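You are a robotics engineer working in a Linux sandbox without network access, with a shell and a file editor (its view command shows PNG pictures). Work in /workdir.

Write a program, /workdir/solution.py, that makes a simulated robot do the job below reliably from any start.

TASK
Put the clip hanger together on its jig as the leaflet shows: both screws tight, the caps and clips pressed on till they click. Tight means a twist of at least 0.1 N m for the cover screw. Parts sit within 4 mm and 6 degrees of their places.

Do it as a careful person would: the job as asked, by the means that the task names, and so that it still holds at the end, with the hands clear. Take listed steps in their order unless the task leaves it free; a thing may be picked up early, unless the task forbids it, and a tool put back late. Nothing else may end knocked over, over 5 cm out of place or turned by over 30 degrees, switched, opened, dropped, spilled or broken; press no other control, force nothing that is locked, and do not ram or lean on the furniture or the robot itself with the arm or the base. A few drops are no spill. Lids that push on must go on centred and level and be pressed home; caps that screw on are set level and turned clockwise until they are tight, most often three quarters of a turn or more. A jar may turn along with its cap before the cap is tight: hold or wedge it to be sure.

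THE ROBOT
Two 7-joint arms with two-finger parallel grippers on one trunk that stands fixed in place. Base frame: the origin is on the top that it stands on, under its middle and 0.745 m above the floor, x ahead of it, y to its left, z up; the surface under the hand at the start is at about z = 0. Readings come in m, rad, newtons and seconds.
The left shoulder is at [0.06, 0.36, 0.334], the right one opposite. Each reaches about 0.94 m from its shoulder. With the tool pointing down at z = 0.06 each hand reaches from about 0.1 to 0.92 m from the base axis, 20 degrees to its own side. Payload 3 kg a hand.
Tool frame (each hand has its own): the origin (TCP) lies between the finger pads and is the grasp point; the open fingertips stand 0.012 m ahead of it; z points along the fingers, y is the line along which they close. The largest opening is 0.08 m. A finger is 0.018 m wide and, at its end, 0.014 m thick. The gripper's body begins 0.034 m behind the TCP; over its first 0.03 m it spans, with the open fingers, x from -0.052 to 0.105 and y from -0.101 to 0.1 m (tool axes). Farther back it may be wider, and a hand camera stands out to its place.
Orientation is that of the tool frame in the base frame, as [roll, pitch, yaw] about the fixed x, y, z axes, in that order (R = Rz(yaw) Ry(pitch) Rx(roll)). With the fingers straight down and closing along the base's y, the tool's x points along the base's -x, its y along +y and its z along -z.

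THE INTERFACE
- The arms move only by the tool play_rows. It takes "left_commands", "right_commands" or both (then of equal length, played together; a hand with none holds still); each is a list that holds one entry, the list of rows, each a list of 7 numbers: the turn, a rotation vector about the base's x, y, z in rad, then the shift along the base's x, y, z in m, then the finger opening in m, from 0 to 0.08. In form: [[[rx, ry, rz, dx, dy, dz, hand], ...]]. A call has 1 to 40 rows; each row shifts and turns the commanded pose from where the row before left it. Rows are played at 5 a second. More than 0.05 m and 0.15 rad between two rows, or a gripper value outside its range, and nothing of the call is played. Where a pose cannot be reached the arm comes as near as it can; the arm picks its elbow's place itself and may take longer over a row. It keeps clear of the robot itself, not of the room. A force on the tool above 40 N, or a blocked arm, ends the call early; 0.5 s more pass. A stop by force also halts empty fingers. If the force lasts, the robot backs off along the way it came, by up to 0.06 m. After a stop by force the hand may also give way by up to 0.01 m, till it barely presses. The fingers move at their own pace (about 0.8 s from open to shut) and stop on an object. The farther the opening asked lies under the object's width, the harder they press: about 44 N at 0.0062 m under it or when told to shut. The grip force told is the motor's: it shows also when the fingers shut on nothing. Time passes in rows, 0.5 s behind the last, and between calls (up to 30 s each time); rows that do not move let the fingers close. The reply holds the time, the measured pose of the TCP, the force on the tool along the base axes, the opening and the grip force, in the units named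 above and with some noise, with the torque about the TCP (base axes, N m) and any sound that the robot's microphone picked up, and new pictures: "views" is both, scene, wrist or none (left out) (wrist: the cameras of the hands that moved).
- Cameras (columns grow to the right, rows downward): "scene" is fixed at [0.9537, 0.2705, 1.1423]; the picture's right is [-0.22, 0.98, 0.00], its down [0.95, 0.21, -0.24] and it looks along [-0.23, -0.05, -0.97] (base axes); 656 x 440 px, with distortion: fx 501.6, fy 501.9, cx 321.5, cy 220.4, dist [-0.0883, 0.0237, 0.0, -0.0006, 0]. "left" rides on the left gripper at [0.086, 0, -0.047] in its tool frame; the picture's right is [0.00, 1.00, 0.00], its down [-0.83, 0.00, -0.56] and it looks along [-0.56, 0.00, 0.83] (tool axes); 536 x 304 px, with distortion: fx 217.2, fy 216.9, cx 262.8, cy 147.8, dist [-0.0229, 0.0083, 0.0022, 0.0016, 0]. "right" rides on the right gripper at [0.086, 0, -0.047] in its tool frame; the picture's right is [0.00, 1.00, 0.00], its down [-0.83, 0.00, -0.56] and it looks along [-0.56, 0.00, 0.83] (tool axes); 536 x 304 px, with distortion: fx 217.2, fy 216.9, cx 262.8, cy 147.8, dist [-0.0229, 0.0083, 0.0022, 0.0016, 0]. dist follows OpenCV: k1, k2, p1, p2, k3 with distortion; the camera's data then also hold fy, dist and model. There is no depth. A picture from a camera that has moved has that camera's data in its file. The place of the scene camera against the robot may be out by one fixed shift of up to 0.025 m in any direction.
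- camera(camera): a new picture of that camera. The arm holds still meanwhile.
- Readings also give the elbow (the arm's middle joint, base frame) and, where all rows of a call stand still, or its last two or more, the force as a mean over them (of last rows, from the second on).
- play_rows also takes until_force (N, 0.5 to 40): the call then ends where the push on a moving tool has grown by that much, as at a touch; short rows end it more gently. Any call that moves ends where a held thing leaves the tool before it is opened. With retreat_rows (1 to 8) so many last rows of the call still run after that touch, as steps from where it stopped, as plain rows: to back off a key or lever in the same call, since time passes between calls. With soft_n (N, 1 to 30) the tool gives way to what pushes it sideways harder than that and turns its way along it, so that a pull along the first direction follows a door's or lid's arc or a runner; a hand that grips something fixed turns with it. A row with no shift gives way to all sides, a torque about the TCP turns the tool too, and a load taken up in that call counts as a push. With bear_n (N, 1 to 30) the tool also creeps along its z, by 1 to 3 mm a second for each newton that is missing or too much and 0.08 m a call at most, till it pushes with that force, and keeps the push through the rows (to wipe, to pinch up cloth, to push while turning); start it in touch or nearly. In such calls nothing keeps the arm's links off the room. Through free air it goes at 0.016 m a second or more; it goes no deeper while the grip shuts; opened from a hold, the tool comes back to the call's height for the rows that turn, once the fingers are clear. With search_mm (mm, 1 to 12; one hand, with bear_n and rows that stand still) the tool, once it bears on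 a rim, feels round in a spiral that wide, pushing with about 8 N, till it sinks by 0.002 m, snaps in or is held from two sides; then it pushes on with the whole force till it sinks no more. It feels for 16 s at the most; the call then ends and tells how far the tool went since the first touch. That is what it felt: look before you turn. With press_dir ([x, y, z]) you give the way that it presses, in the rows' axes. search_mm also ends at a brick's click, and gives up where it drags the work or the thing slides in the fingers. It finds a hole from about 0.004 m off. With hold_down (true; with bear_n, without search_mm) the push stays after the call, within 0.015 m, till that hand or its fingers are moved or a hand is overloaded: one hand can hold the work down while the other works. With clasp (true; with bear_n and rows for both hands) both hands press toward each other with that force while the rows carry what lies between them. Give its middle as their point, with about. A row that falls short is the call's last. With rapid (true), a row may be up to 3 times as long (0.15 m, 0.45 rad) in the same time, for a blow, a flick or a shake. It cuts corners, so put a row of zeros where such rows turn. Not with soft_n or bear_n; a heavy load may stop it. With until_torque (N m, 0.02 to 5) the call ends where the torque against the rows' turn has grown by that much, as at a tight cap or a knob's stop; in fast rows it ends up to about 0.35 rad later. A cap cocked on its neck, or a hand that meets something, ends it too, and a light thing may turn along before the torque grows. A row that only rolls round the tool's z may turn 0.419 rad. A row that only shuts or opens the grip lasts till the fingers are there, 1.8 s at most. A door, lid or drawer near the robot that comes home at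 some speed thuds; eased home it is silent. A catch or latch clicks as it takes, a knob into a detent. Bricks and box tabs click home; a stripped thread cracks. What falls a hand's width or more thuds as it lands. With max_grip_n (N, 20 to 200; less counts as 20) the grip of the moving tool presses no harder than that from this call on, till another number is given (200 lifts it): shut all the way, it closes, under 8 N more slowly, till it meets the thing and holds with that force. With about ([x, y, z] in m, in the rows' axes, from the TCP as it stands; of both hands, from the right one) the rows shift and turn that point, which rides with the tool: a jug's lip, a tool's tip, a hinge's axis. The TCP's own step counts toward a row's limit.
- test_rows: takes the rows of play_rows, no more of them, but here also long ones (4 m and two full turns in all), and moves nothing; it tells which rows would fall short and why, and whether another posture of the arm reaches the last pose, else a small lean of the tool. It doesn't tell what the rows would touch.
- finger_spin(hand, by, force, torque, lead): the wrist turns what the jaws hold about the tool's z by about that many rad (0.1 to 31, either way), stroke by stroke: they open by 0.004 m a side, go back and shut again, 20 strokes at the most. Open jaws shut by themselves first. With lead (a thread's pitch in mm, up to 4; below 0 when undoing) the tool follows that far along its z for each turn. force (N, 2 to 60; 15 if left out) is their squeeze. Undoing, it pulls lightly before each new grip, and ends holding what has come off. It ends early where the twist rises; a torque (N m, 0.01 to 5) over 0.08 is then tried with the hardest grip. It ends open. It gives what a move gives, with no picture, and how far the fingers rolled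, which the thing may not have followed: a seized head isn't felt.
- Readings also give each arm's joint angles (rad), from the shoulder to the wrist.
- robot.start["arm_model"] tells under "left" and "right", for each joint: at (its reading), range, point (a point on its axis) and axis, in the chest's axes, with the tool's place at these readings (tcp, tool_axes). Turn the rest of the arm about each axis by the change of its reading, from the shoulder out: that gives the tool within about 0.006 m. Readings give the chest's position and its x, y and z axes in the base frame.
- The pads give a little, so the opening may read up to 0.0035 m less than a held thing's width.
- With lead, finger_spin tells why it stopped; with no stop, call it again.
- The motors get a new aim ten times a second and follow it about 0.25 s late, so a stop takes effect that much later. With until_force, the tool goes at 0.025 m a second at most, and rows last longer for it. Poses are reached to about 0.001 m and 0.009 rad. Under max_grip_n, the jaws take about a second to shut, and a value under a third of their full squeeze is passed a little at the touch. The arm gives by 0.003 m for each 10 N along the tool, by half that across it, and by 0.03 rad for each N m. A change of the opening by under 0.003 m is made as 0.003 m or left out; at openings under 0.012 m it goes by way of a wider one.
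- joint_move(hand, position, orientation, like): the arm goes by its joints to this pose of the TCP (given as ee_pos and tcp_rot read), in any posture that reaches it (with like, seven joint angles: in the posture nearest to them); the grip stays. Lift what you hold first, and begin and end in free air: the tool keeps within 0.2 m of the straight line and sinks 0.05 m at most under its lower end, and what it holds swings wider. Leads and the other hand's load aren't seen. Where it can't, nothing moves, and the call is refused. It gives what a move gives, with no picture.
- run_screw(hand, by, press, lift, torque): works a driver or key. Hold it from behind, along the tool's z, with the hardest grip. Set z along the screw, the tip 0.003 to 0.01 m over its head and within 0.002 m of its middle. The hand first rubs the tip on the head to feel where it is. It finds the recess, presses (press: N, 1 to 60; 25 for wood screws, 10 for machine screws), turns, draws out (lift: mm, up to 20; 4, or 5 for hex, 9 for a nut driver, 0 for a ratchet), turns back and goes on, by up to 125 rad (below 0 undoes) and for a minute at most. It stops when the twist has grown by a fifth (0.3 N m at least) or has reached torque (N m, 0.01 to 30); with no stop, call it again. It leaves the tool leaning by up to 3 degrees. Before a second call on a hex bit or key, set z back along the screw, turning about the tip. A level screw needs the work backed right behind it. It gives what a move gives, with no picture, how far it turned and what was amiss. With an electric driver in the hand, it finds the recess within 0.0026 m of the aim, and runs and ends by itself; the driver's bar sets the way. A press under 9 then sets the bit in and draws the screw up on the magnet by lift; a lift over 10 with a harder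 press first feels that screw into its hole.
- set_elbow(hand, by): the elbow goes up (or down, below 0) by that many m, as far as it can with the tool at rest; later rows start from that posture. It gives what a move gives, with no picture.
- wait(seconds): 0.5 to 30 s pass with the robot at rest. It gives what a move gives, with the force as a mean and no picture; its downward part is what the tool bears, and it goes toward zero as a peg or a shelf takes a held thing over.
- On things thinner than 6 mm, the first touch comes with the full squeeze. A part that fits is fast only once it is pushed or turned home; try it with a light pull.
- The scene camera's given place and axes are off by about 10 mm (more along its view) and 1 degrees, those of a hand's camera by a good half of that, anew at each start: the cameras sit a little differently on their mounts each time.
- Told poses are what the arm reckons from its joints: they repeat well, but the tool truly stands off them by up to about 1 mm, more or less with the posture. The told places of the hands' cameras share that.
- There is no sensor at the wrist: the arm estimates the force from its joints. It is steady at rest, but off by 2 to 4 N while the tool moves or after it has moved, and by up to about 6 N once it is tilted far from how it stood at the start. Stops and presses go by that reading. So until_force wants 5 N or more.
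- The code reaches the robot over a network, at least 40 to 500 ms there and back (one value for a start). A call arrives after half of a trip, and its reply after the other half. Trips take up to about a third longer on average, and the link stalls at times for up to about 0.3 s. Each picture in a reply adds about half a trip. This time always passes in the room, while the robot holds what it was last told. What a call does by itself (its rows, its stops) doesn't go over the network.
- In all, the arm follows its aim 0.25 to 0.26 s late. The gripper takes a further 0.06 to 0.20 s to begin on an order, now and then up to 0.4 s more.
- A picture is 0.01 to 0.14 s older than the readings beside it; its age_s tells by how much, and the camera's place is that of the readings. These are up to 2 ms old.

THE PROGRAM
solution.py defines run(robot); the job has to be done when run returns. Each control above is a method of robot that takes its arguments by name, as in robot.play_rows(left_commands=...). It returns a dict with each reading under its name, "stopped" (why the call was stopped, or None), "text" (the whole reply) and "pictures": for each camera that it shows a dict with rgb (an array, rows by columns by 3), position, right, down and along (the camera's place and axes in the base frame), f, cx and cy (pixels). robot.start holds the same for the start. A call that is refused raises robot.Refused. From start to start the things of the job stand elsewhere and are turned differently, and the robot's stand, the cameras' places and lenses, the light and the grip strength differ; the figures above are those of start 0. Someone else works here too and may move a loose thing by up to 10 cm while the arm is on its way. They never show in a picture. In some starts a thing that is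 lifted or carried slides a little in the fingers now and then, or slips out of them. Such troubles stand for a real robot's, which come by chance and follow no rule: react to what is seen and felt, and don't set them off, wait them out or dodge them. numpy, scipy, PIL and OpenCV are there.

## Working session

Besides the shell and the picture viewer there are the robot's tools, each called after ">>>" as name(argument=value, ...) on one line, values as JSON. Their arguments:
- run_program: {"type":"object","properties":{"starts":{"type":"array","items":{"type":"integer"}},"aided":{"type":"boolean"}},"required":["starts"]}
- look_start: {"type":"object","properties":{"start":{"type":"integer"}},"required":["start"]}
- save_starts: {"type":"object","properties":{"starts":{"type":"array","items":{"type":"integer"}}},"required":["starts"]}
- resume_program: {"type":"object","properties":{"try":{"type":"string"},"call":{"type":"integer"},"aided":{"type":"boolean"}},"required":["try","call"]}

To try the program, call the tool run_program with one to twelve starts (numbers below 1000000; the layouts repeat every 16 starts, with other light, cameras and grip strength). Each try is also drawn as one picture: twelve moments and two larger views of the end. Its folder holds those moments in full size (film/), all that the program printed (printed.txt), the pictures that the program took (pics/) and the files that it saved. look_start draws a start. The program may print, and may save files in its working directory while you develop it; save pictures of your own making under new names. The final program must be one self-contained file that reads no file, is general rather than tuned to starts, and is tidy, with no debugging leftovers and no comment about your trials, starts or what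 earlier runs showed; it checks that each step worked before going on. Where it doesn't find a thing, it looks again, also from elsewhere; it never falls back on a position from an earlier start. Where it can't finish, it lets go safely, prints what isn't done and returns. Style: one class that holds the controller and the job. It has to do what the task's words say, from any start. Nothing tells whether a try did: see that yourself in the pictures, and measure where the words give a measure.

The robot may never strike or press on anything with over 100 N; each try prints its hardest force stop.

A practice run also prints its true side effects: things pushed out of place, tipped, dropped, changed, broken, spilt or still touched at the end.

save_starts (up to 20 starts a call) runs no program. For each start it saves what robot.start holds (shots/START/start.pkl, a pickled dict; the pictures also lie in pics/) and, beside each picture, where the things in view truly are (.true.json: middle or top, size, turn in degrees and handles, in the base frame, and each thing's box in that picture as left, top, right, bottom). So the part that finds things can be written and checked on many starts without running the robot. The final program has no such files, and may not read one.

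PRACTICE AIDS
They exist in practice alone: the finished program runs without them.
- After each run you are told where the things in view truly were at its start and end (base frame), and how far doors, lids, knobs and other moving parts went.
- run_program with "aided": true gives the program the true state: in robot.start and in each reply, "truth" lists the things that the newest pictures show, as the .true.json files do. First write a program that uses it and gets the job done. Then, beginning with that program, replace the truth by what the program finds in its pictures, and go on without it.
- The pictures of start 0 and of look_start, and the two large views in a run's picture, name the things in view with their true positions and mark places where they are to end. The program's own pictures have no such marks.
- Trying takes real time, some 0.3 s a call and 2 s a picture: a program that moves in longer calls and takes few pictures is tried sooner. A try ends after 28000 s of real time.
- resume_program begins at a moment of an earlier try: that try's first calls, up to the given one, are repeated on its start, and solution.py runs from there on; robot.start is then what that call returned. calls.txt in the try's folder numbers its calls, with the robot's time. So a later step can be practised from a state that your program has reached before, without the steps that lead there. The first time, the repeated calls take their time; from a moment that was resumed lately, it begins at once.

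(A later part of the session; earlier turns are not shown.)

```bash
cd /workdir && cat src/e_robot.py src/f_plan.py
```

```text
class Assembler:
    """The controller and the job.

    A hand's pose is that of its upright frame: the origin is the grasp point, z points back along the fingers,
    y is the closing line and the camera is on the side of -x.
    """

    def __init__(self, robot):
        self.robot = robot
        self.reply = robot.start
        self.arms = robot.start["arm_model"]
        self.chest = 1000 * np.array(robot.start["chest position"])
        self.aim = {hand: self.hand(hand) for hand in HANDS}
        self.opening = dict.fromkeys(HANDS, WIDE)
        self.mount = {camera: np.eye(4) for camera in HANDS + ("scene",)}
        self.cast = {camera: cast_of(picture["rgb"].astype(np.float32))
                     for camera, picture in robot.start["pictures"].items()}
        self.held = dict.fromkeys(HANDS)
        self.things = [self.thing("base", shift(*self.shoulder(hand)[:2])) for hand in HANDS]
        self.ceiling = 275.0
        self.jig = None
        self.clicked = False
        self.misses = []

    # ------------------------------------------------------------ readings

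    def call(self, control, **arguments):
        self.reply = getattr(self.robot, control)(**arguments)
        self.clicked |= any(sound in str(self.reply.get("heard")) for sound in ("snap", "click"))
        return self.reply

    def hand(self, hand):
        pose = shift(*1000 * np.array(self.reply[hand + "_ee_pos"]))
        pose[:3, :3] = Rotation.from_euler("xyz", self.reply[hand + "_tcp_rot"]).as_matrix()
        return pose @ DOWN

    def width(self, hand):
        return 1000 * self.reply[hand + "_gripper_width"]

    def force(self, hand):
        return np.array(self.reply[hand + "_contact_force"])

    def view(self, camera, picture):
        told = shift(*1000 * np.array(picture["position"]))
        told[:3, :3] = Rotation.from_matrix(np.c_[picture["right"], picture["down"], picture["along"]]).as_matrix()
        view = SimpleNamespace(
            camera=camera, rgb=picture["rgb"].astype(np.float32), told=told, pose=told @ self.mount[camera],
            matrix=np.array([[picture["f"], 0, picture["cx"]], [0, picture.get("fy", picture["f"]), picture["cy"]],
                             [0, 0, 1]]),
            lens=np.array(picture.get("dist", np.zeros(5)), float), cast=self.cast[camera],
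            clear=np.pad(np.ones(np.array(picture["rgb"].shape[:2]) - 4, np.float32), 2))
        view.maps = colours(view.rgb, view.cast)
        if camera in HANDS:
            view.hand, view.width = self.hand(camera), self.width(camera)
            self.mask_fingers(view, 0.5 if self.mount[camera][:3, 3].any() else 7.0)
        return view

    @staticmethod
    def mask_fingers(view, margin):
        half = view.width / 2
        for side in (-1, 1):
            for levels in (((-TIP, 0, 14.5, 9), (9, 0, 15.5, 9.5)), ((9, 6, 15.5, 9.5), (34, 14, 30, 11))):
                corners = [(sx * (depth + margin), side * (half + y), z - margin)
                           for z, inner, outer, depth in levels for y in (inner - margin, outer + margin)
                           for sx in (-1, 1)]
                cv2.fillConvexPoly(view.clear, shadow(view, apply(view.hand, corners)), 0)

    def snap(self, hand):
        """A picture from the hand's camera, with the arm at rest."""
        self.play(hand, [self.aim[hand]] * 2, views="wrist")
        return self.view(hand, self.reply["pictures"][hand])

    # ------------------------------------------------------------ the arms

    def shoulder(self, hand):
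        return self.chest + 1000 * np.array(self.arms[hand]["point"][0])

    def distance(self, hand, pose):
        return norm(pose[:2, 3] - self.shoulder(hand)[:2])

    def nearest(self, pose):
        return min(HANDS, key=lambda hand: self.distance(hand, pose))

    def bearing(self, hand, pose):
        """The direction from the shoulder to the pose."""
        x, y, _ = pose[:3, 3] - self.shoulder(hand)
        return np.degrees(np.arctan2(y, x))

    def twist(self, hand, pose):
        """The hand's yaw, counted the way round that its wrist can go."""
        middle = self.bearing(hand, pose) + (-45 if hand == "left" else 45)
        return middle + wrap(yaw_of(pose) - middle)

    def links(self, hand, angles):
        """The hand's pose and the joints' points and axes at these joint angles."""
        arm = self.arms[hand]
        pose, points, axes = shift(*self.chest), [], []
        for point, axis, angle in zip(1000 * np.array(arm["point"]), unit(np.array(arm["axis"])), angles - arm["at"]):
            points.append(apply(pose, point))
            axes.append(pose[:3, :3] @ axis)
            joint = spin(*np.degrees(angle) * axis)
            joint[:3, 3] = point - joint[:3, :3] @ point
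            pose = pose @ joint
        tool = shift(*1000 * np.array(arm["tcp"]))
        tool[:3, :3] = np.array(arm["tool_axes"]).T
        return pose @ tool @ DOWN, np.array(points), np.array(axes)

    def posture(self, hand, pose):
        """The joints' points and axes with the elbow up and the hand at the pose, or None if that is hard on the arm."""
        sign = self.arms[hand]["axis"][0][2]
        bearing = self.bearing(hand, pose)
        angles = np.array([np.radians(sign * bearing), 0.7, 0, 1.8, 0, 0.8,
                           np.radians(sign * (bearing - self.twist(hand, pose)))])
        free = [0, 1, 3, 4, 5, 6]
        for _ in range(16):
            now, points, axes = self.links(hand, angles)
            turn = cv2.Rodrigues(pose[:3, :3] @ now[:3, :3].T)[0].ravel()
            error = np.r_[(pose[:3, 3] - now[:3, 3]) / 300, turn]
            if norm(error) < 0.002:
                low, high = np.array(self.arms[hand]["range"]).T
                easy = angles[3] > 0.62 and abs(angles[4]) < 1.3
                return (points, axes) if easy and np.all(np.minimum(angles - low, high - angles) > JOINT_MARGINS) else None
            jacobian = np.c_[np.cross(axes, now[:3, 3] - points) / 300, axes].T[:, free]
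            step = jacobian.T @ np.linalg.solve(jacobian @ jacobian.T + 1e-4 * np.eye(6), error)
            angles[free] += step * min(1, 0.5 / np.abs(step).max())
        return None

    def line(self, hand, start, end, stride=25.0):
        """Poses from start to end, a row apart, turning the way round that the wrist can go."""
        ends = np.array([np.r_[pose[:3, 3], turn_of(pose @ spin(z=-yaw_of(pose)))[:2], self.twist(hand, pose)]
                         for pose in (start, end)])
        span = ends[1] - ends[0]
        count = int(max(norm(span[:3]) / stride, (norm(span[3:5]) + abs(span[5])) / 8)) + 1
        return [shift(x, y, z) @ spin(a, b) @ spin(z=yaw)
                for x, y, z, a, b, yaw in np.linspace(*ends, count + 1)[1:]]

    def play(self, hand, poses, opening=None, **options):
        """Runs the hand through the poses; returns why it was stopped, or None."""
        if opening is not None:
            self.opening[hand] = float(np.clip(opening, 0, WIDE))
        for first in range(0, len(poses), 40):
            track = [self.aim[hand]] + poses[first:first + 40]
            steps = [gap(a, b) for a, b in zip(track, track[1:])]
            rows = [[*map(float, np.radians(step[3:])), *map(float, step[:3] / 1000), self.opening[hand] / 1000]
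                    for step in steps]
            reply = self.call("play_rows", **{hand + "_commands": [rows]}, **options)
            short = any(key.startswith(hand + " hand out of reach") for key in reply)
            astray = np.abs(gap(track[-1], self.hand(hand))).max() > 1.8
            self.aim[hand] = self.hand(hand) if reply["stopped"] or astray else track[-1]
            self.check_hold(hand)
            if reply["stopped"] or short:
                return reply["stopped"] or "out of reach"
        return None

    def move(self, hand, pose, stride=25.0, **options):
        return self.play(hand, self.line(hand, self.aim[hand], pose, stride), **options)

    def raise_elbow(self, hand):
        if abs(self.reply[hand + "_joint angles"][2]) > 0.15:
            self.call("set_elbow", hand=hand, by=0.3)

    def unwind(self, hand):
        """Rolls the hand back from wherever the wrist has spun it."""
        roll = np.degrees(self.reply[hand + "_joint angles"][6]) * self.arms[hand]["axis"][0][2]
        angles = np.linspace(0, roll, int(abs(roll) / 8) + 2)[1:]
        self.play(hand, [self.aim[hand] @ spin(z=angle) for angle in angles])

    # ------------------------------------------------------------ keeping clear

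    @staticmethod
    def thing(kind, pose):
        return SimpleNamespace(kind=kind, pose=pose, model=MODELS[kind], fitted=False, unseen=0)

    @staticmethod
    def heights(things):
        """A map of how high the things stand, one mm to a cell."""
        prisms = [apply(thing.pose, prism) for thing in things for prism in thing.model.prisms]
        heights = np.zeros((2000, 1400), np.float32)
        for prism in sorted(prisms, key=lambda prism: prism[:, 2].max()):
            hull = cv2.convexHull(np.int32(16 * (prism[:, :2] - CORNER)))
            cv2.fillConvexPoly(heights, hull, prism[:, 2].max(), shift=4)
        return heights

    def lying(self, without=None):
        """The known things that are in no hand."""
        apart = [held.thing for held in self.held.values() if held] + [without]
        return [thing for thing in self.things if not any(thing is other for other in apart)]

    def relief(self, without=None):
        """The height of all that lies about: as it is, and widened by 2, 7 and 12 mm."""
        heights = np.maximum(self.heights(self.lying(without)), self.ceiling)
        return {margin: cv2.dilate(heights, np.ones((2 * margin + 1,) * 2)) for margin in (0, 2, 7, 12)}

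    @staticmethod
    def height_at(heights, points):
        column, row = np.clip(np.round(points[..., :2] - CORNER).astype(int), 0, (1399, 1999)).T
        return heights[row, column].T

    def depth(self, heights, points, floor=0.0):
        """How far the deepest of the points lies in the relief; below zero, how far it is above it."""
        return (np.maximum(self.height_at(heights, points), floor) - points[:, 2]).max()

    @staticmethod
    def fingers(opening):
        return np.array([(x, side * (opening / 2 + y), z) for side in (-1, 1) for x in np.linspace(-9, 9, 5)
                         for y, z in ((0, -TIP), (5, -TIP), (10, -TIP), (14, -TIP), (16, 9), (22, 17), (28, 25))])

    def bulk(self, hand, pose):
        """Points on the gripper's body and the arm, or None if the pose is out of easy reach."""
        posture = self.posture(hand, pose)
        if posture is None:
            return None
        joints, axes = posture
        back = axes[4] * np.sign(axes[4] @ (joints[3] - joints[4]))
        inward = axes[5] * self.arms[hand]["axis"][0][2]
        balls = [(apply(pose, (0, 0, 207)), 55), (joints[4], 75)]
        balls += [(joints[3] + aside * axes[3], 72) for aside in (-70, 0, 70)]
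        balls += [(centre, 75) for centre in np.linspace(joints[1], joints[2], 12)]
        balls += [(joints[4] + along * back + aside * inward, radius + along / 15) for along in range(0, 331, 30)
                  for aside, radius in ((0, 62), (np.interp(along, (120, 270), (82, 10)), 54))]
        points = np.vstack([centre + radius * BALL for centre, radius in balls])
        return np.vstack([apply(pose, BODY), points[norm(points[:, :2] - joints[0, :2], axis=1) > 120]])

    def is_clear(self, hand, pose, relief, margin=4.0):
        bulk = self.bulk(hand, pose)
        return bulk is not None and self.depth(relief[7], bulk) < -margin

    def hoist(self, hand, pose, low, floor, relief):
        """The pose, raised till the arm and the low points on the hand are clear, and the cost of its posture."""
        pose = shift(z=max(self.depth(relief[12], apply(pose, low), floor) + 8, 0)) @ pose
        for _ in range(8):
            bulk = self.bulk(hand, pose)
            depth = self.depth(relief[12], apply(pose, BODY) if bulk is None else bulk)
            if depth < -6 or pose[2, 3] > 400:
                break
            pose = shift(z=min(depth + 10, 60)) @ pose
        return pose, 50 * (bulk is None) + 200 * (depth > 0)

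    def way(self, hand, stops, relief):
        """The poses of the lowest clear way through the stops, and its cost."""
        flat = stops[:1] + [pose for a, b in zip(stops, stops[1:]) for pose in self.line(hand, a, b)]
        held = self.held[hand]
        low = self.fingers(self.opening[hand])
        if held:
            low = np.vstack([low, apply(held.pose, held.thing.model.skin)])
        floor = 0 if len(flat) < 5 else 20 if held else 45
        heights = [self.hoist(hand, pose, low, floor, relief)[0][2, 3] for pose in flat]
        poses, costs = zip(*(self.hoist(hand, shift(z=height - pose[2, 3]) @ pose, low, floor, relief)
                             for pose, height in zip(flat, ndimage.maximum_filter1d(heights, 3))))
        lift = sum(raised[2, 3] - pose[2, 3] for raised, pose in zip(poses, flat))
        corners = [stops[0], *poses, stops[-1]]
        return (len(flat) + sum(costs) + lift / (20 if held else 100),
                [pose for a, b in zip(corners, corners[1:]) for pose in self.line(hand, a, b, 40)])

    def travel(self, hand, goal, opening=None):
        """Takes the hand to the goal, over or round everything known; returns why it was stopped, or None.

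        The elbow sinks as the hand turns, so it is raised again after each part of the turn.
        """
        if opening is not None:
            self.opening[hand] = opening
        self.raise_elbow(hand)
        start, relief = self.aim[hand], self.relief()
        cost, poses = self.way(hand, [start, goal], relief)
        direct = self.line(hand, start, goal)
        if cost > 2 * len(direct) + 15:
            for radius in (120, 240):
                for x, y in arc(0, 0, radius, range(0, 360, 60)):
                    other = self.way(hand, [start, shift(x, y) @ direct[len(direct) // 2], goal], relief)
                    cost, poses = min((cost, poses), other, key=lambda way: way[0])
        turned = np.cumsum([norm(gap(a, b)[3:]) for a, b in zip([start] + poses, poses)])
        legs = turned // (turned[-1] / (turned[-1] // 65 + 1) + 0.01)
        for leg in np.unique(legs):
            stopped = self.play(hand, [pose for pose, own in zip(poses, legs) if own == leg])
            if stopped:
                return stopped
            self.raise_elbow(hand)
        return None

    def viewpoint(self, hand, point, distance, yaw, pitch=20.0):
        """A clear pose from which the hand's camera looks at the point, as near to the wish as can be."""
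        relief = self.relief()
        changes = sorted((abs(turn) / 45 + abs(tip) / 12 + farther / 30, turn, tip, farther)
                         for turn in range(-180, 180, 30) for tip in range(-50, 21, 10) for farther in range(0, 241, 30))
        for _, turn, tip, farther in changes:
            pose = shift(*point) @ spin(z=yaw + turn) @ spin(y=pitch + tip) @ shift(*-LENS - SIGHT * (distance + farther))
            if self.depth(relief[12], apply(pose, self.fingers(self.opening[hand])), 15) < -8:
                if self.is_clear(hand, pose, relief, 10):
                    return pose
        return None
```

```bash
cd /workdir && cat src/a_geometry.py src/b_models.py
```

```text
"""Puts the clip hanger together on its jig.

Lengths are in mm, angles in degrees and poses are 4 x 4 matrices in the base frame. The jig's frame has its
origin on the table under the middle of the yoke's nest, x along the yoke and y toward the hook.
"""
from contextlib import suppress
from itertools import product
from types import SimpleNamespace

import cv2
import numpy as np
from scipy import ndimage
from scipy.optimize import least_squares
from scipy.spatial import cKDTree
from scipy.spatial.transform import Rotation

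inv = np.linalg.inv
norm = np.linalg.norm


# ---------------------------------------------------------------- geometry

def shift(x=0.0, y=0.0, z=0.0):
    matrix = np.eye(4)
    matrix[:3, 3] = x, y, z
    return matrix


def spin(x=0.0, y=0.0, z=0.0):
    """The turn by a rotation vector."""
    matrix = np.eye(4)
    matrix[:3, :3] = cv2.Rodrigues(np.radians([x, y, z], dtype=float))[0]
    return matrix


def frame(x=0.0, y=0.0, z=0.0, yaw=0.0):
    return shift(x, y, z) @ spin(z=yaw)


def turn_of(pose):
    return Rotation.from_matrix(pose[:3, :3]).as_rotvec(degrees=True)


def yaw_of(pose):
    return np.degrees(np.arctan2(pose[1, 0] - pose[0, 1], pose[0, 0] + pose[1, 1]))


def tilt_of(pose):
    return np.degrees(np.arccos(np.clip(pose[2, 2], -1, 1)))


def level(pose):
    return frame(*pose[:3, 3], yaw_of(pose))


def wrap(angle):
    return (angle + 180) % 360 - 180


def apply(pose, points):
    return np.asarray(points, float) @ pose[:3, :3].T + pose[:3, 3]


def unit(vectors):
    return vectors / np.maximum(norm(vectors, axis=-1, keepdims=True), 1e-9)


def nudge(pose, step):
    """The pose shifted by step[:3] and turned about its origin by step[3:], both along the base's axes."""
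    moved = spin(*step[3:6]) @ pose
    moved[:3, 3] = pose[:3, 3] + step[:3]
    return moved


def gap(start, end):
    """The step by which nudge takes start to end."""
    return np.r_[end[:3, 3] - start[:3, 3], turn_of(end @ inv(start))]


def drift(points, pose, other):
    """How far sideways the points of a thing lie apart in two of its poses, at the most."""
    return norm((apply(pose, points) - apply(other, points))[:, :2], axis=1).max()


def best_of(trials):
    """Of tuples that begin with a score, the one with the highest."""
    return max(trials, key=lambda trial: trial[0])


def box(x, y, length, width):
    return [(x + sx * length / 2, y + sy * width / 2) for sx, sy in ((-1, -1), (1, -1), (1, 1), (-1, 1))]


def arc(x, y, radius, angles):
    return [(x + radius * np.cos(a), y + radius * np.sin(a)) for a in np.radians(angles)]


def disc(x, y, diameter):
    return arc(x, y, diameter / 2, np.arange(0, 360, 20))


def mirrored(outline):
    return [(-x, y) for x, y in outline[::-1]]


def strip(a, b, width):
    """The outline of a straight piece from a to b."""
    a, b = np.array(a, float), np.array(b, float)
    side = unit(b - a)[::-1] * [width / 2, -width / 2]
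    return [a + side, b + side, b - side, a - side]


def rim(outline, z, step=4.0, trim=3.0):
    """Edge samples (point, outward normal, tangent) along a counter-clockwise outline, clear of its corners."""
    corners = np.array(outline, float)
    samples = []
    for a, b in zip(corners, np.roll(corners, -1, axis=0)):
        length, along = norm(b - a), unit(b - a)
        count = max(1, round((length - 2 * trim) / step))
        for s in length / 2 + (np.arange(count) - (count - 1) / 2) * (length - 2 * trim) / count:
            samples.append([*(a + s * along), z, along[1], -along[0], 0, *along, 0])
    return np.array(samples)


def bore(x, y, diameter, z, count=14):
    """Edge samples round a hole; their normals point into it."""
    return np.array([[x + c * diameter / 2, y + s * diameter / 2, z, -c, -s, 0, -s, c, 0]
                     for c, s in arc(0, 0, 1, np.arange(count) * 360 / count)])


def carried(pose, edges):
    """Edge samples as they lie in the frame in which their thing has this pose."""
    return np.c_[apply(pose, edges[:, :3]), edges[:, 3:6] @ pose[:3, :3].T, edges[:, 6:] @ pose[:3, :3].T]


# ---------------------------------------------------------------- the robot and the work

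HANDS = ("left", "right")
DOWN = np.diag([-1.0, 1.0, -1.0, 1.0])
LENS = np.array([-86.0, 0.0, 47.0])
SIGHT = np.array([0.5624, 0.0, -0.8269])
TIP = 12.0
WIDE = 80.0
STIFFNESS = 2.4
JOINT_MARGINS = [0.15] * 6 + [0.03]
PARKS = {"left": frame(430, 620, 320), "right": frame(430, -480, 320)}
CORNER = np.array([-200.0, -900.0])
BODY = np.array([(x, y, z) for x in (-30, -10, 10, 30) for y in range(-102, 103, 12) for z in (34, 95)]
                + [(x, y, z) for x in (43, 55) for y in (-15, 0, 15) for z in (43, 83)]
                + [(x, y, z) for x in (-112, -101, -90, -78) for y in (-17, -6, 6, 17) for z in (50, 85)]
                + [(x, 0, 70) for x in (-66, -54, -42)]
                + [(x, y, z) for x, y in disc(0, 0, 110) for z in (100, 160)], float)
BALL = np.array([(x, y, z) for z in (0, -0.5, -0.8, -0.97) for x, y in disc(0, 0, 2 * np.sqrt(1 - z * z))])


def model(solids, edges=None, holds=(), colours=(), face=(), levels=(0, 0), turn=360, rods=()):
    """A thing's shape in its own frame.

    solids: convex prisms (outline, bottom, top); edges: what the cameras measure; holds: how it can be held;
    face: the outlines that have its colours from above, between the two levels; turn: its symmetry;
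    rods: its round brass pieces (one end, the other end, radius).
    """
    skin = [(*point, z) for outline, low, high in solids for z in (low, high)
            for a, b in zip(outline, np.roll(outline, -1, axis=0))
            for point in np.linspace(a, b, int(norm(b - a) / 10) + 1, endpoint=False)]
    low, high = np.min(skin, axis=0), np.max(skin, axis=0)
    prisms = [np.array([(x, y, z) for x, y in outline for z in (low, high)], float) for outline, low, high in solids]
    return SimpleNamespace(prisms=prisms, edges=edges, holds=sorted(holds, key=lambda hold: hold.cost), colours=colours,
                           face=face, levels=levels, turn=turn, rods=rods, skin=np.array(skin),
                           middle=(low + high) / 2, size=norm(high - low))


def grip(x, y, z, yaws, width, slack, cost=0.0, leans=(0, -10, 10, -20, 20, -30, 30), asides=(0,), play=2, base=np.eye(4)):
    """The holds at one place of the frame base, with the fingertips down at z or up to slack higher.

    A hold has the hand's pose in the thing's frame, the width that it finds, give or take play, and the opening
    that it comes with; upright ones at a cost under 1 suit assembly.
    """
    return [SimpleNamespace(spot=base @ frame(x, y, z, yaw), width=width, opening=min(width + spare, WIDE), play=play,
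                            pose=base @ frame(x, y, z + rise + 4 * np.sin(np.radians(abs(lean))), yaw) @ spin(y=lean)
                            @ shift(aside - 5 * np.sign(lean), 0, TIP),
                            suits=cost < 1 and not lean, cost=cost + abs(lean) / 10 + rise / 5 + 8 / spare)
            for yaw, lean, aside, rise, spare in product(yaws, leans, asides, {0, slack / 2, slack}, (14, 7))]


def screw_model():
    """A lying screw is moved in any grip; to stand it up, the leaning fingers take its head by their tips."""
    holds = grip(-2.3, 0, -0.9, [0], 11, 0, leans=(0,), base=shift(z=13) @ spin(y=-29))
    for x, yaws, width, cost in ((3, [0, 180], 11, 1), (1, [30, -30, 150, -150], 14, 2), (0, [90, -90], 17, 2),
                                 (0, [60, -60, 120, -120], 17, 2.5)):
        holds += grip(x, 0, 0.5, yaws, width, 2, cost, play=8, base=inv(LYING))
    holds += grip(1.5, 0, 0.5, range(0, 360, 10), 15, 0, 6, (0,), (-7, 7), 8, inv(LYING))
    return model([(disc(0, 0, 4.4), 0, 2), (disc(0, 0, 5.6), 2, 11), (disc(0, 0, 11), 11, 15)], None, holds, turn=1)


def arm_model(side):
    def sided(outline):
        return outline if side > 0 else mirrored(outline)

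    root = sided([(9, -18), (55, -20), (60, 16), (9, 18)])
    limb = sided([(55, -20), (165, -75), (182, -72), (184, -54), (60, 16)])
    outline = sided([(9, -18), (55, -20), (165, -75), (182, -72), (184, -54), (60, 16), (9, 18)])
    outward = 90 + 90 * side
    return model([(root, 0, 14), (limb, 0, 14), (disc(side * STUD[0], STUD[1], 6), 14, 33)],
                 np.vstack([rim(outline, 14, trim=5), bore(side * 24, 0, 11.5, 14, 20), bore(side * 46, 0, 5.7, 14)]),
                 grip(side * 35, -1, 4, [outward], 36, 3) + grip(side * 35, -1, 4, [outward + 180], 36, 3, 2)
                 + [each for x, y, width, cost in ((85, -17, 33, 1), (115, -32, 31, 1), (150, -51, 29, 2))
                    for each in grip(side * x, y, 3, [-side * 28, 180 - side * 28], width, 6.5, cost)]
                 + grip(side * STUD[0], STUD[1], 16, ROUND, 6, 2, 5), ["wood", "brass"], [root, limb], (1, 13))


def hook_model():
    block = box(0, 0, 16.1, 32.4)
    path = [(0, 19), (0, 44), (4, 51.9)] + arc(0, 77.8, 23.8, np.linspace(-50, 205, 14))
    wire = [strip(a, b, 3.6) for a, b in zip(path, path[1:])]
    return model([(block, 0, 14)] + [(piece, 5.8, 9.4) for piece in wire],
                 np.vstack([rim(block, 14, 2.5, 2.5), bore(0, 0, 6.3, 14)]),
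                 grip(0, 16, 3, [-90], 16, 4) + grip(0, 5, 3, [-90, 90], 16, 7, 1) + grip(0, 32, 2, [-90, 90], 3.6, 3, 4),
                 ["brass", "wire"], [block] + wire, (6, 7), rods=[((*a, 7.6), (*b, 7.6), 1.8) for a, b in zip(path, path[1:])])


def bar_model():
    """A grip suits the bar's assembly if it leaves a ridge in sight of the hand's camera."""
    holds = grip(0, -28, 2, [0, 180], 14, 3)
    for x, yaw, cost in ((-25, 0, 0.5), (25, 180, 0.5), (-50, 0, 0.9), (50, 180, 0.9)):
        holds += grip(x, -28, 2, [yaw], 14, 3, cost) + grip(x, -28, 2, [yaw + 180], 14, 3, cost + 0.5)
    half = [(137, -35), (177, -7), (177, 10), (160, 10), (130, -21)]
    pieces = [box(0, -28, 270, 14), half, mirrored(half)]
    return model([(piece, 0, 12) for piece in pieces] + [(box(x, -28, 4, 13), 12, 15) for x in RIDGES],
                 np.vstack([rim(half + mirrored(half), 12, 6, 5)]),
                 holds, ["brown"], pieces, (1, 11),
                 rods=[((x, -34, 13.2), (x, -22, 13.2), 2.1) for x in RIDGES])


LYING_AXIS = 4.3
LYING = shift(z=LYING_AXIS) @ spin(y=74) @ shift(z=-7.5)
PROPPED = shift(z=7.6) @ spin(y=29) @ shift(z=-7.5)
ROUND = range(0, 360, 30)
STUD = 166.0, -59.8
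RIDGES = -100, -70, 70, 100
PLATE_TOP = 12.0
PLATE = box(0, -11, 390, 200)
BLOCKS = ([(box(x, y, 24, 6), PLATE_TOP, 16.4) for x in (-35, 35) for y in (-22, 22)]
          + [(box(x, 0, 6, 24), PLATE_TOP, 16.4) for x in (-60, 60)]
          + [(box(x, -55, 40, 40), PLATE_TOP, 16.2) for x in (-160, 160)] + [(box(0, 78, 64, 8), PLATE_TOP, 21.8)])
GUIDES = [(side * x, y) for side in (-1, 1) for x, y in ((5.5, 38), (131, -21), (115, -57))]
BOLTS = [(side * 183, y) for side in (-1, 1) for y in (77, 30)]
FITTINGS = (BLOCKS + [(disc(x, y, 7), PLATE_TOP, 31) for x, y in GUIDES]
            + [(disc(x, y, 14), PLATE_TOP, 14) for x, y in BOLTS])
BOARD_BLOCKS = [(box(-35, 103.5, 60, 8), 8, 18), (box(-35, -83, 20, 84), 8, 17),
                (box(40, 47, 38, 10), 8, 18), (box(40, 117, 38, 10), 8, 18)]
FLAT = box(0, 0, 110, 34)
MODELS = {
    "jig": model([(PLATE, 0, PLATE_TOP)] + FITTINGS, np.vstack([rim(outline, z, trim=2.0) for outline, _, z in BLOCKS]),
                 (), ["wood"], [outline for outline, _, _ in BLOCKS], (14, 16)),
    "blocks": model(FITTINGS),
    "plate": model([(PLATE, 0, PLATE_TOP)], None, (), ["green"], [PLATE], (8, PLATE_TOP), 180),
    "board": model([(box(0, 0, 140, 295), 0, 8)] + BOARD_BLOCKS,
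                   np.vstack([rim(outline, z) for outline, _, z in BOARD_BLOCKS[:2]]), (), ["wood", "brass"],
                   [box(0, 0, 140, 295)], (2, 8), 180),
    "leaflet": model([(box(0, y, 430, 9), 0, min(272, 20 + 1.73 * y)) for y in range(-4, 165, 8)]
                     + [(box(0, 180, 430, 40), 0, 10)]),
    "screwdriver": model([(disc(0, 0, 95), 0, 40), (disc(0, 0, 60), 0, 108)], None, (), ["red"],
                         [disc(0, 0, 34)], (75, 95), 1),
    "base": model([(box(-65, 0, 180, 200), 0, 35), (disc(0, 0, 160), 0, 50), (disc(0, 0, 140), 0, 700)]),
    "yoke": model([(FLAT, 0, 4), (disc(0, 0, 5.5), 4, 15.5)] + [(disc(x, 0, 10), 4, 18) for x in (-24, 24)]
                  + [(disc(x, 0, 4.5), 4, 23) for x in (-46, 46)],
                  np.vstack([rim(FLAT, 4, trim=4)] + [bore(x, 0, 5.1, 18) for x in (-24, 24)]),
                  grip(0, 0, 0.5, [0, 180], 34, 1.2)
                  + [each for x in (-24, 24) for each in grip(x, 0, 6, [-30, 0, 30, 150, 180, 210], 10, 4, 1)],
                  ["brass"], [FLAT], (1, 4), 180),
    "hook": hook_model(),
    "right arm": arm_model(1),
    "left arm": arm_model(-1),
    "cover": model([(FLAT, 0, 5)],
                   np.vstack([rim(FLAT, 5, trim=4)] + [bore(side * x, 0, diameter, 5) for side in (-1, 1)
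                                                       for x, diameter in ((24, 6.6), (46, 5.8))]),
                   grip(0, 0, 0.5, [0, 180], 34, 1.5)
                   + [each for x in (-20, 20, -40, 40) for each in grip(x, 0, 0.5, [0, 180], 34, 2.5, 1 + abs(x) / 20)],
                   ["brass"], [FLAT], (1, 4), 180),
    "screw": screw_model(),
    "bar": bar_model(),
    "cap": model([(disc(0, 0, 16), 0, 13), (disc(0, 0, 12.8), 13, 15.5)],
                 bore(0, 0, 12.8, 15, 24) * [1, 1, 1, -1, -1, 1, 1, 1, 1],
                 grip(0, 0, 5, ROUND, 16, 3) + grip(0, 0, 5, range(0, 360, 10), 16, 0, 5, (0,), (-6, 6)),
                 ["brass"], [disc(0, 0, 16)], (3, 11), 1),
    "clip": model([(box(0, -10, 24, 61.5), 0, 14)], rim(box(0, -10, 24, 61.5), 14, 3, 2.5),
                  grip(0, -10, 5, [0, 180], 61.5, 3) + grip(0, -10, 4, [90, -90], 24, 4, 1), (),
                  [box(0, -10, 24, 61.5)], (0, 14))}

PANELS = ([(-94, 35), (30, 15), (44, 64), (-80, 84)], box(126.5, 49, 115, 58),
          [(-197, 216), (-114, 202), (-105, 235), (-187, 248)], [(-196, 32), (-115, 18), (-106, 49), (-188, 64)],
          box(-100, 120, 200, 46), [(5, 120), (87, 106), (96, 139), (14, 152)], box(0, 204, 200, 41),
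          [(106, 120), (187, 106), (197, 139), (115, 152)], [(106, 207), (188, 193), (197, 226), (115, 239)])
PARTS = ["cover", "yoke", "right arm", "left arm", "bar", "hook", "cap", "cap", "clip", "clip", "screw", "screw"]
STEPS = [("yoke", ("yoke", 0, 5)), ("hook", ("hook", 0, 12)), ("right arm", ("right arm", 1, 19)),
         ("left arm", ("left arm", -1, 19)), ("cover", ("cover", 0, 5)), ("right screw", ("screw", 1, 6)),
         ("left screw", ("screw", -1, 6)), ("tightening of the screws", None), ("bar", ("bar", 0, 19)),
         ("right cap", ("cap", 1, 5)), ("left cap", ("cap", -1, 5)), ("right clip", ("clip", 1, 10)),
         ("left clip", ("clip", -1, 10))]
SURE = {"clip": 0.66, "screw": 0.5, "hook": 0.4, "cap": 0.5}
NEAR = {"bar": 220, "left arm": 160, "right arm": 160, "screw": 100, "cap": 110, "clip": 120}
ACROSS = {"clip": 0, "bar": 90}
LEVEL = 5, 5, 0.01, 0.01, 0.01, 5
FREE = 5, 5, 5, 8, 8, 5
```

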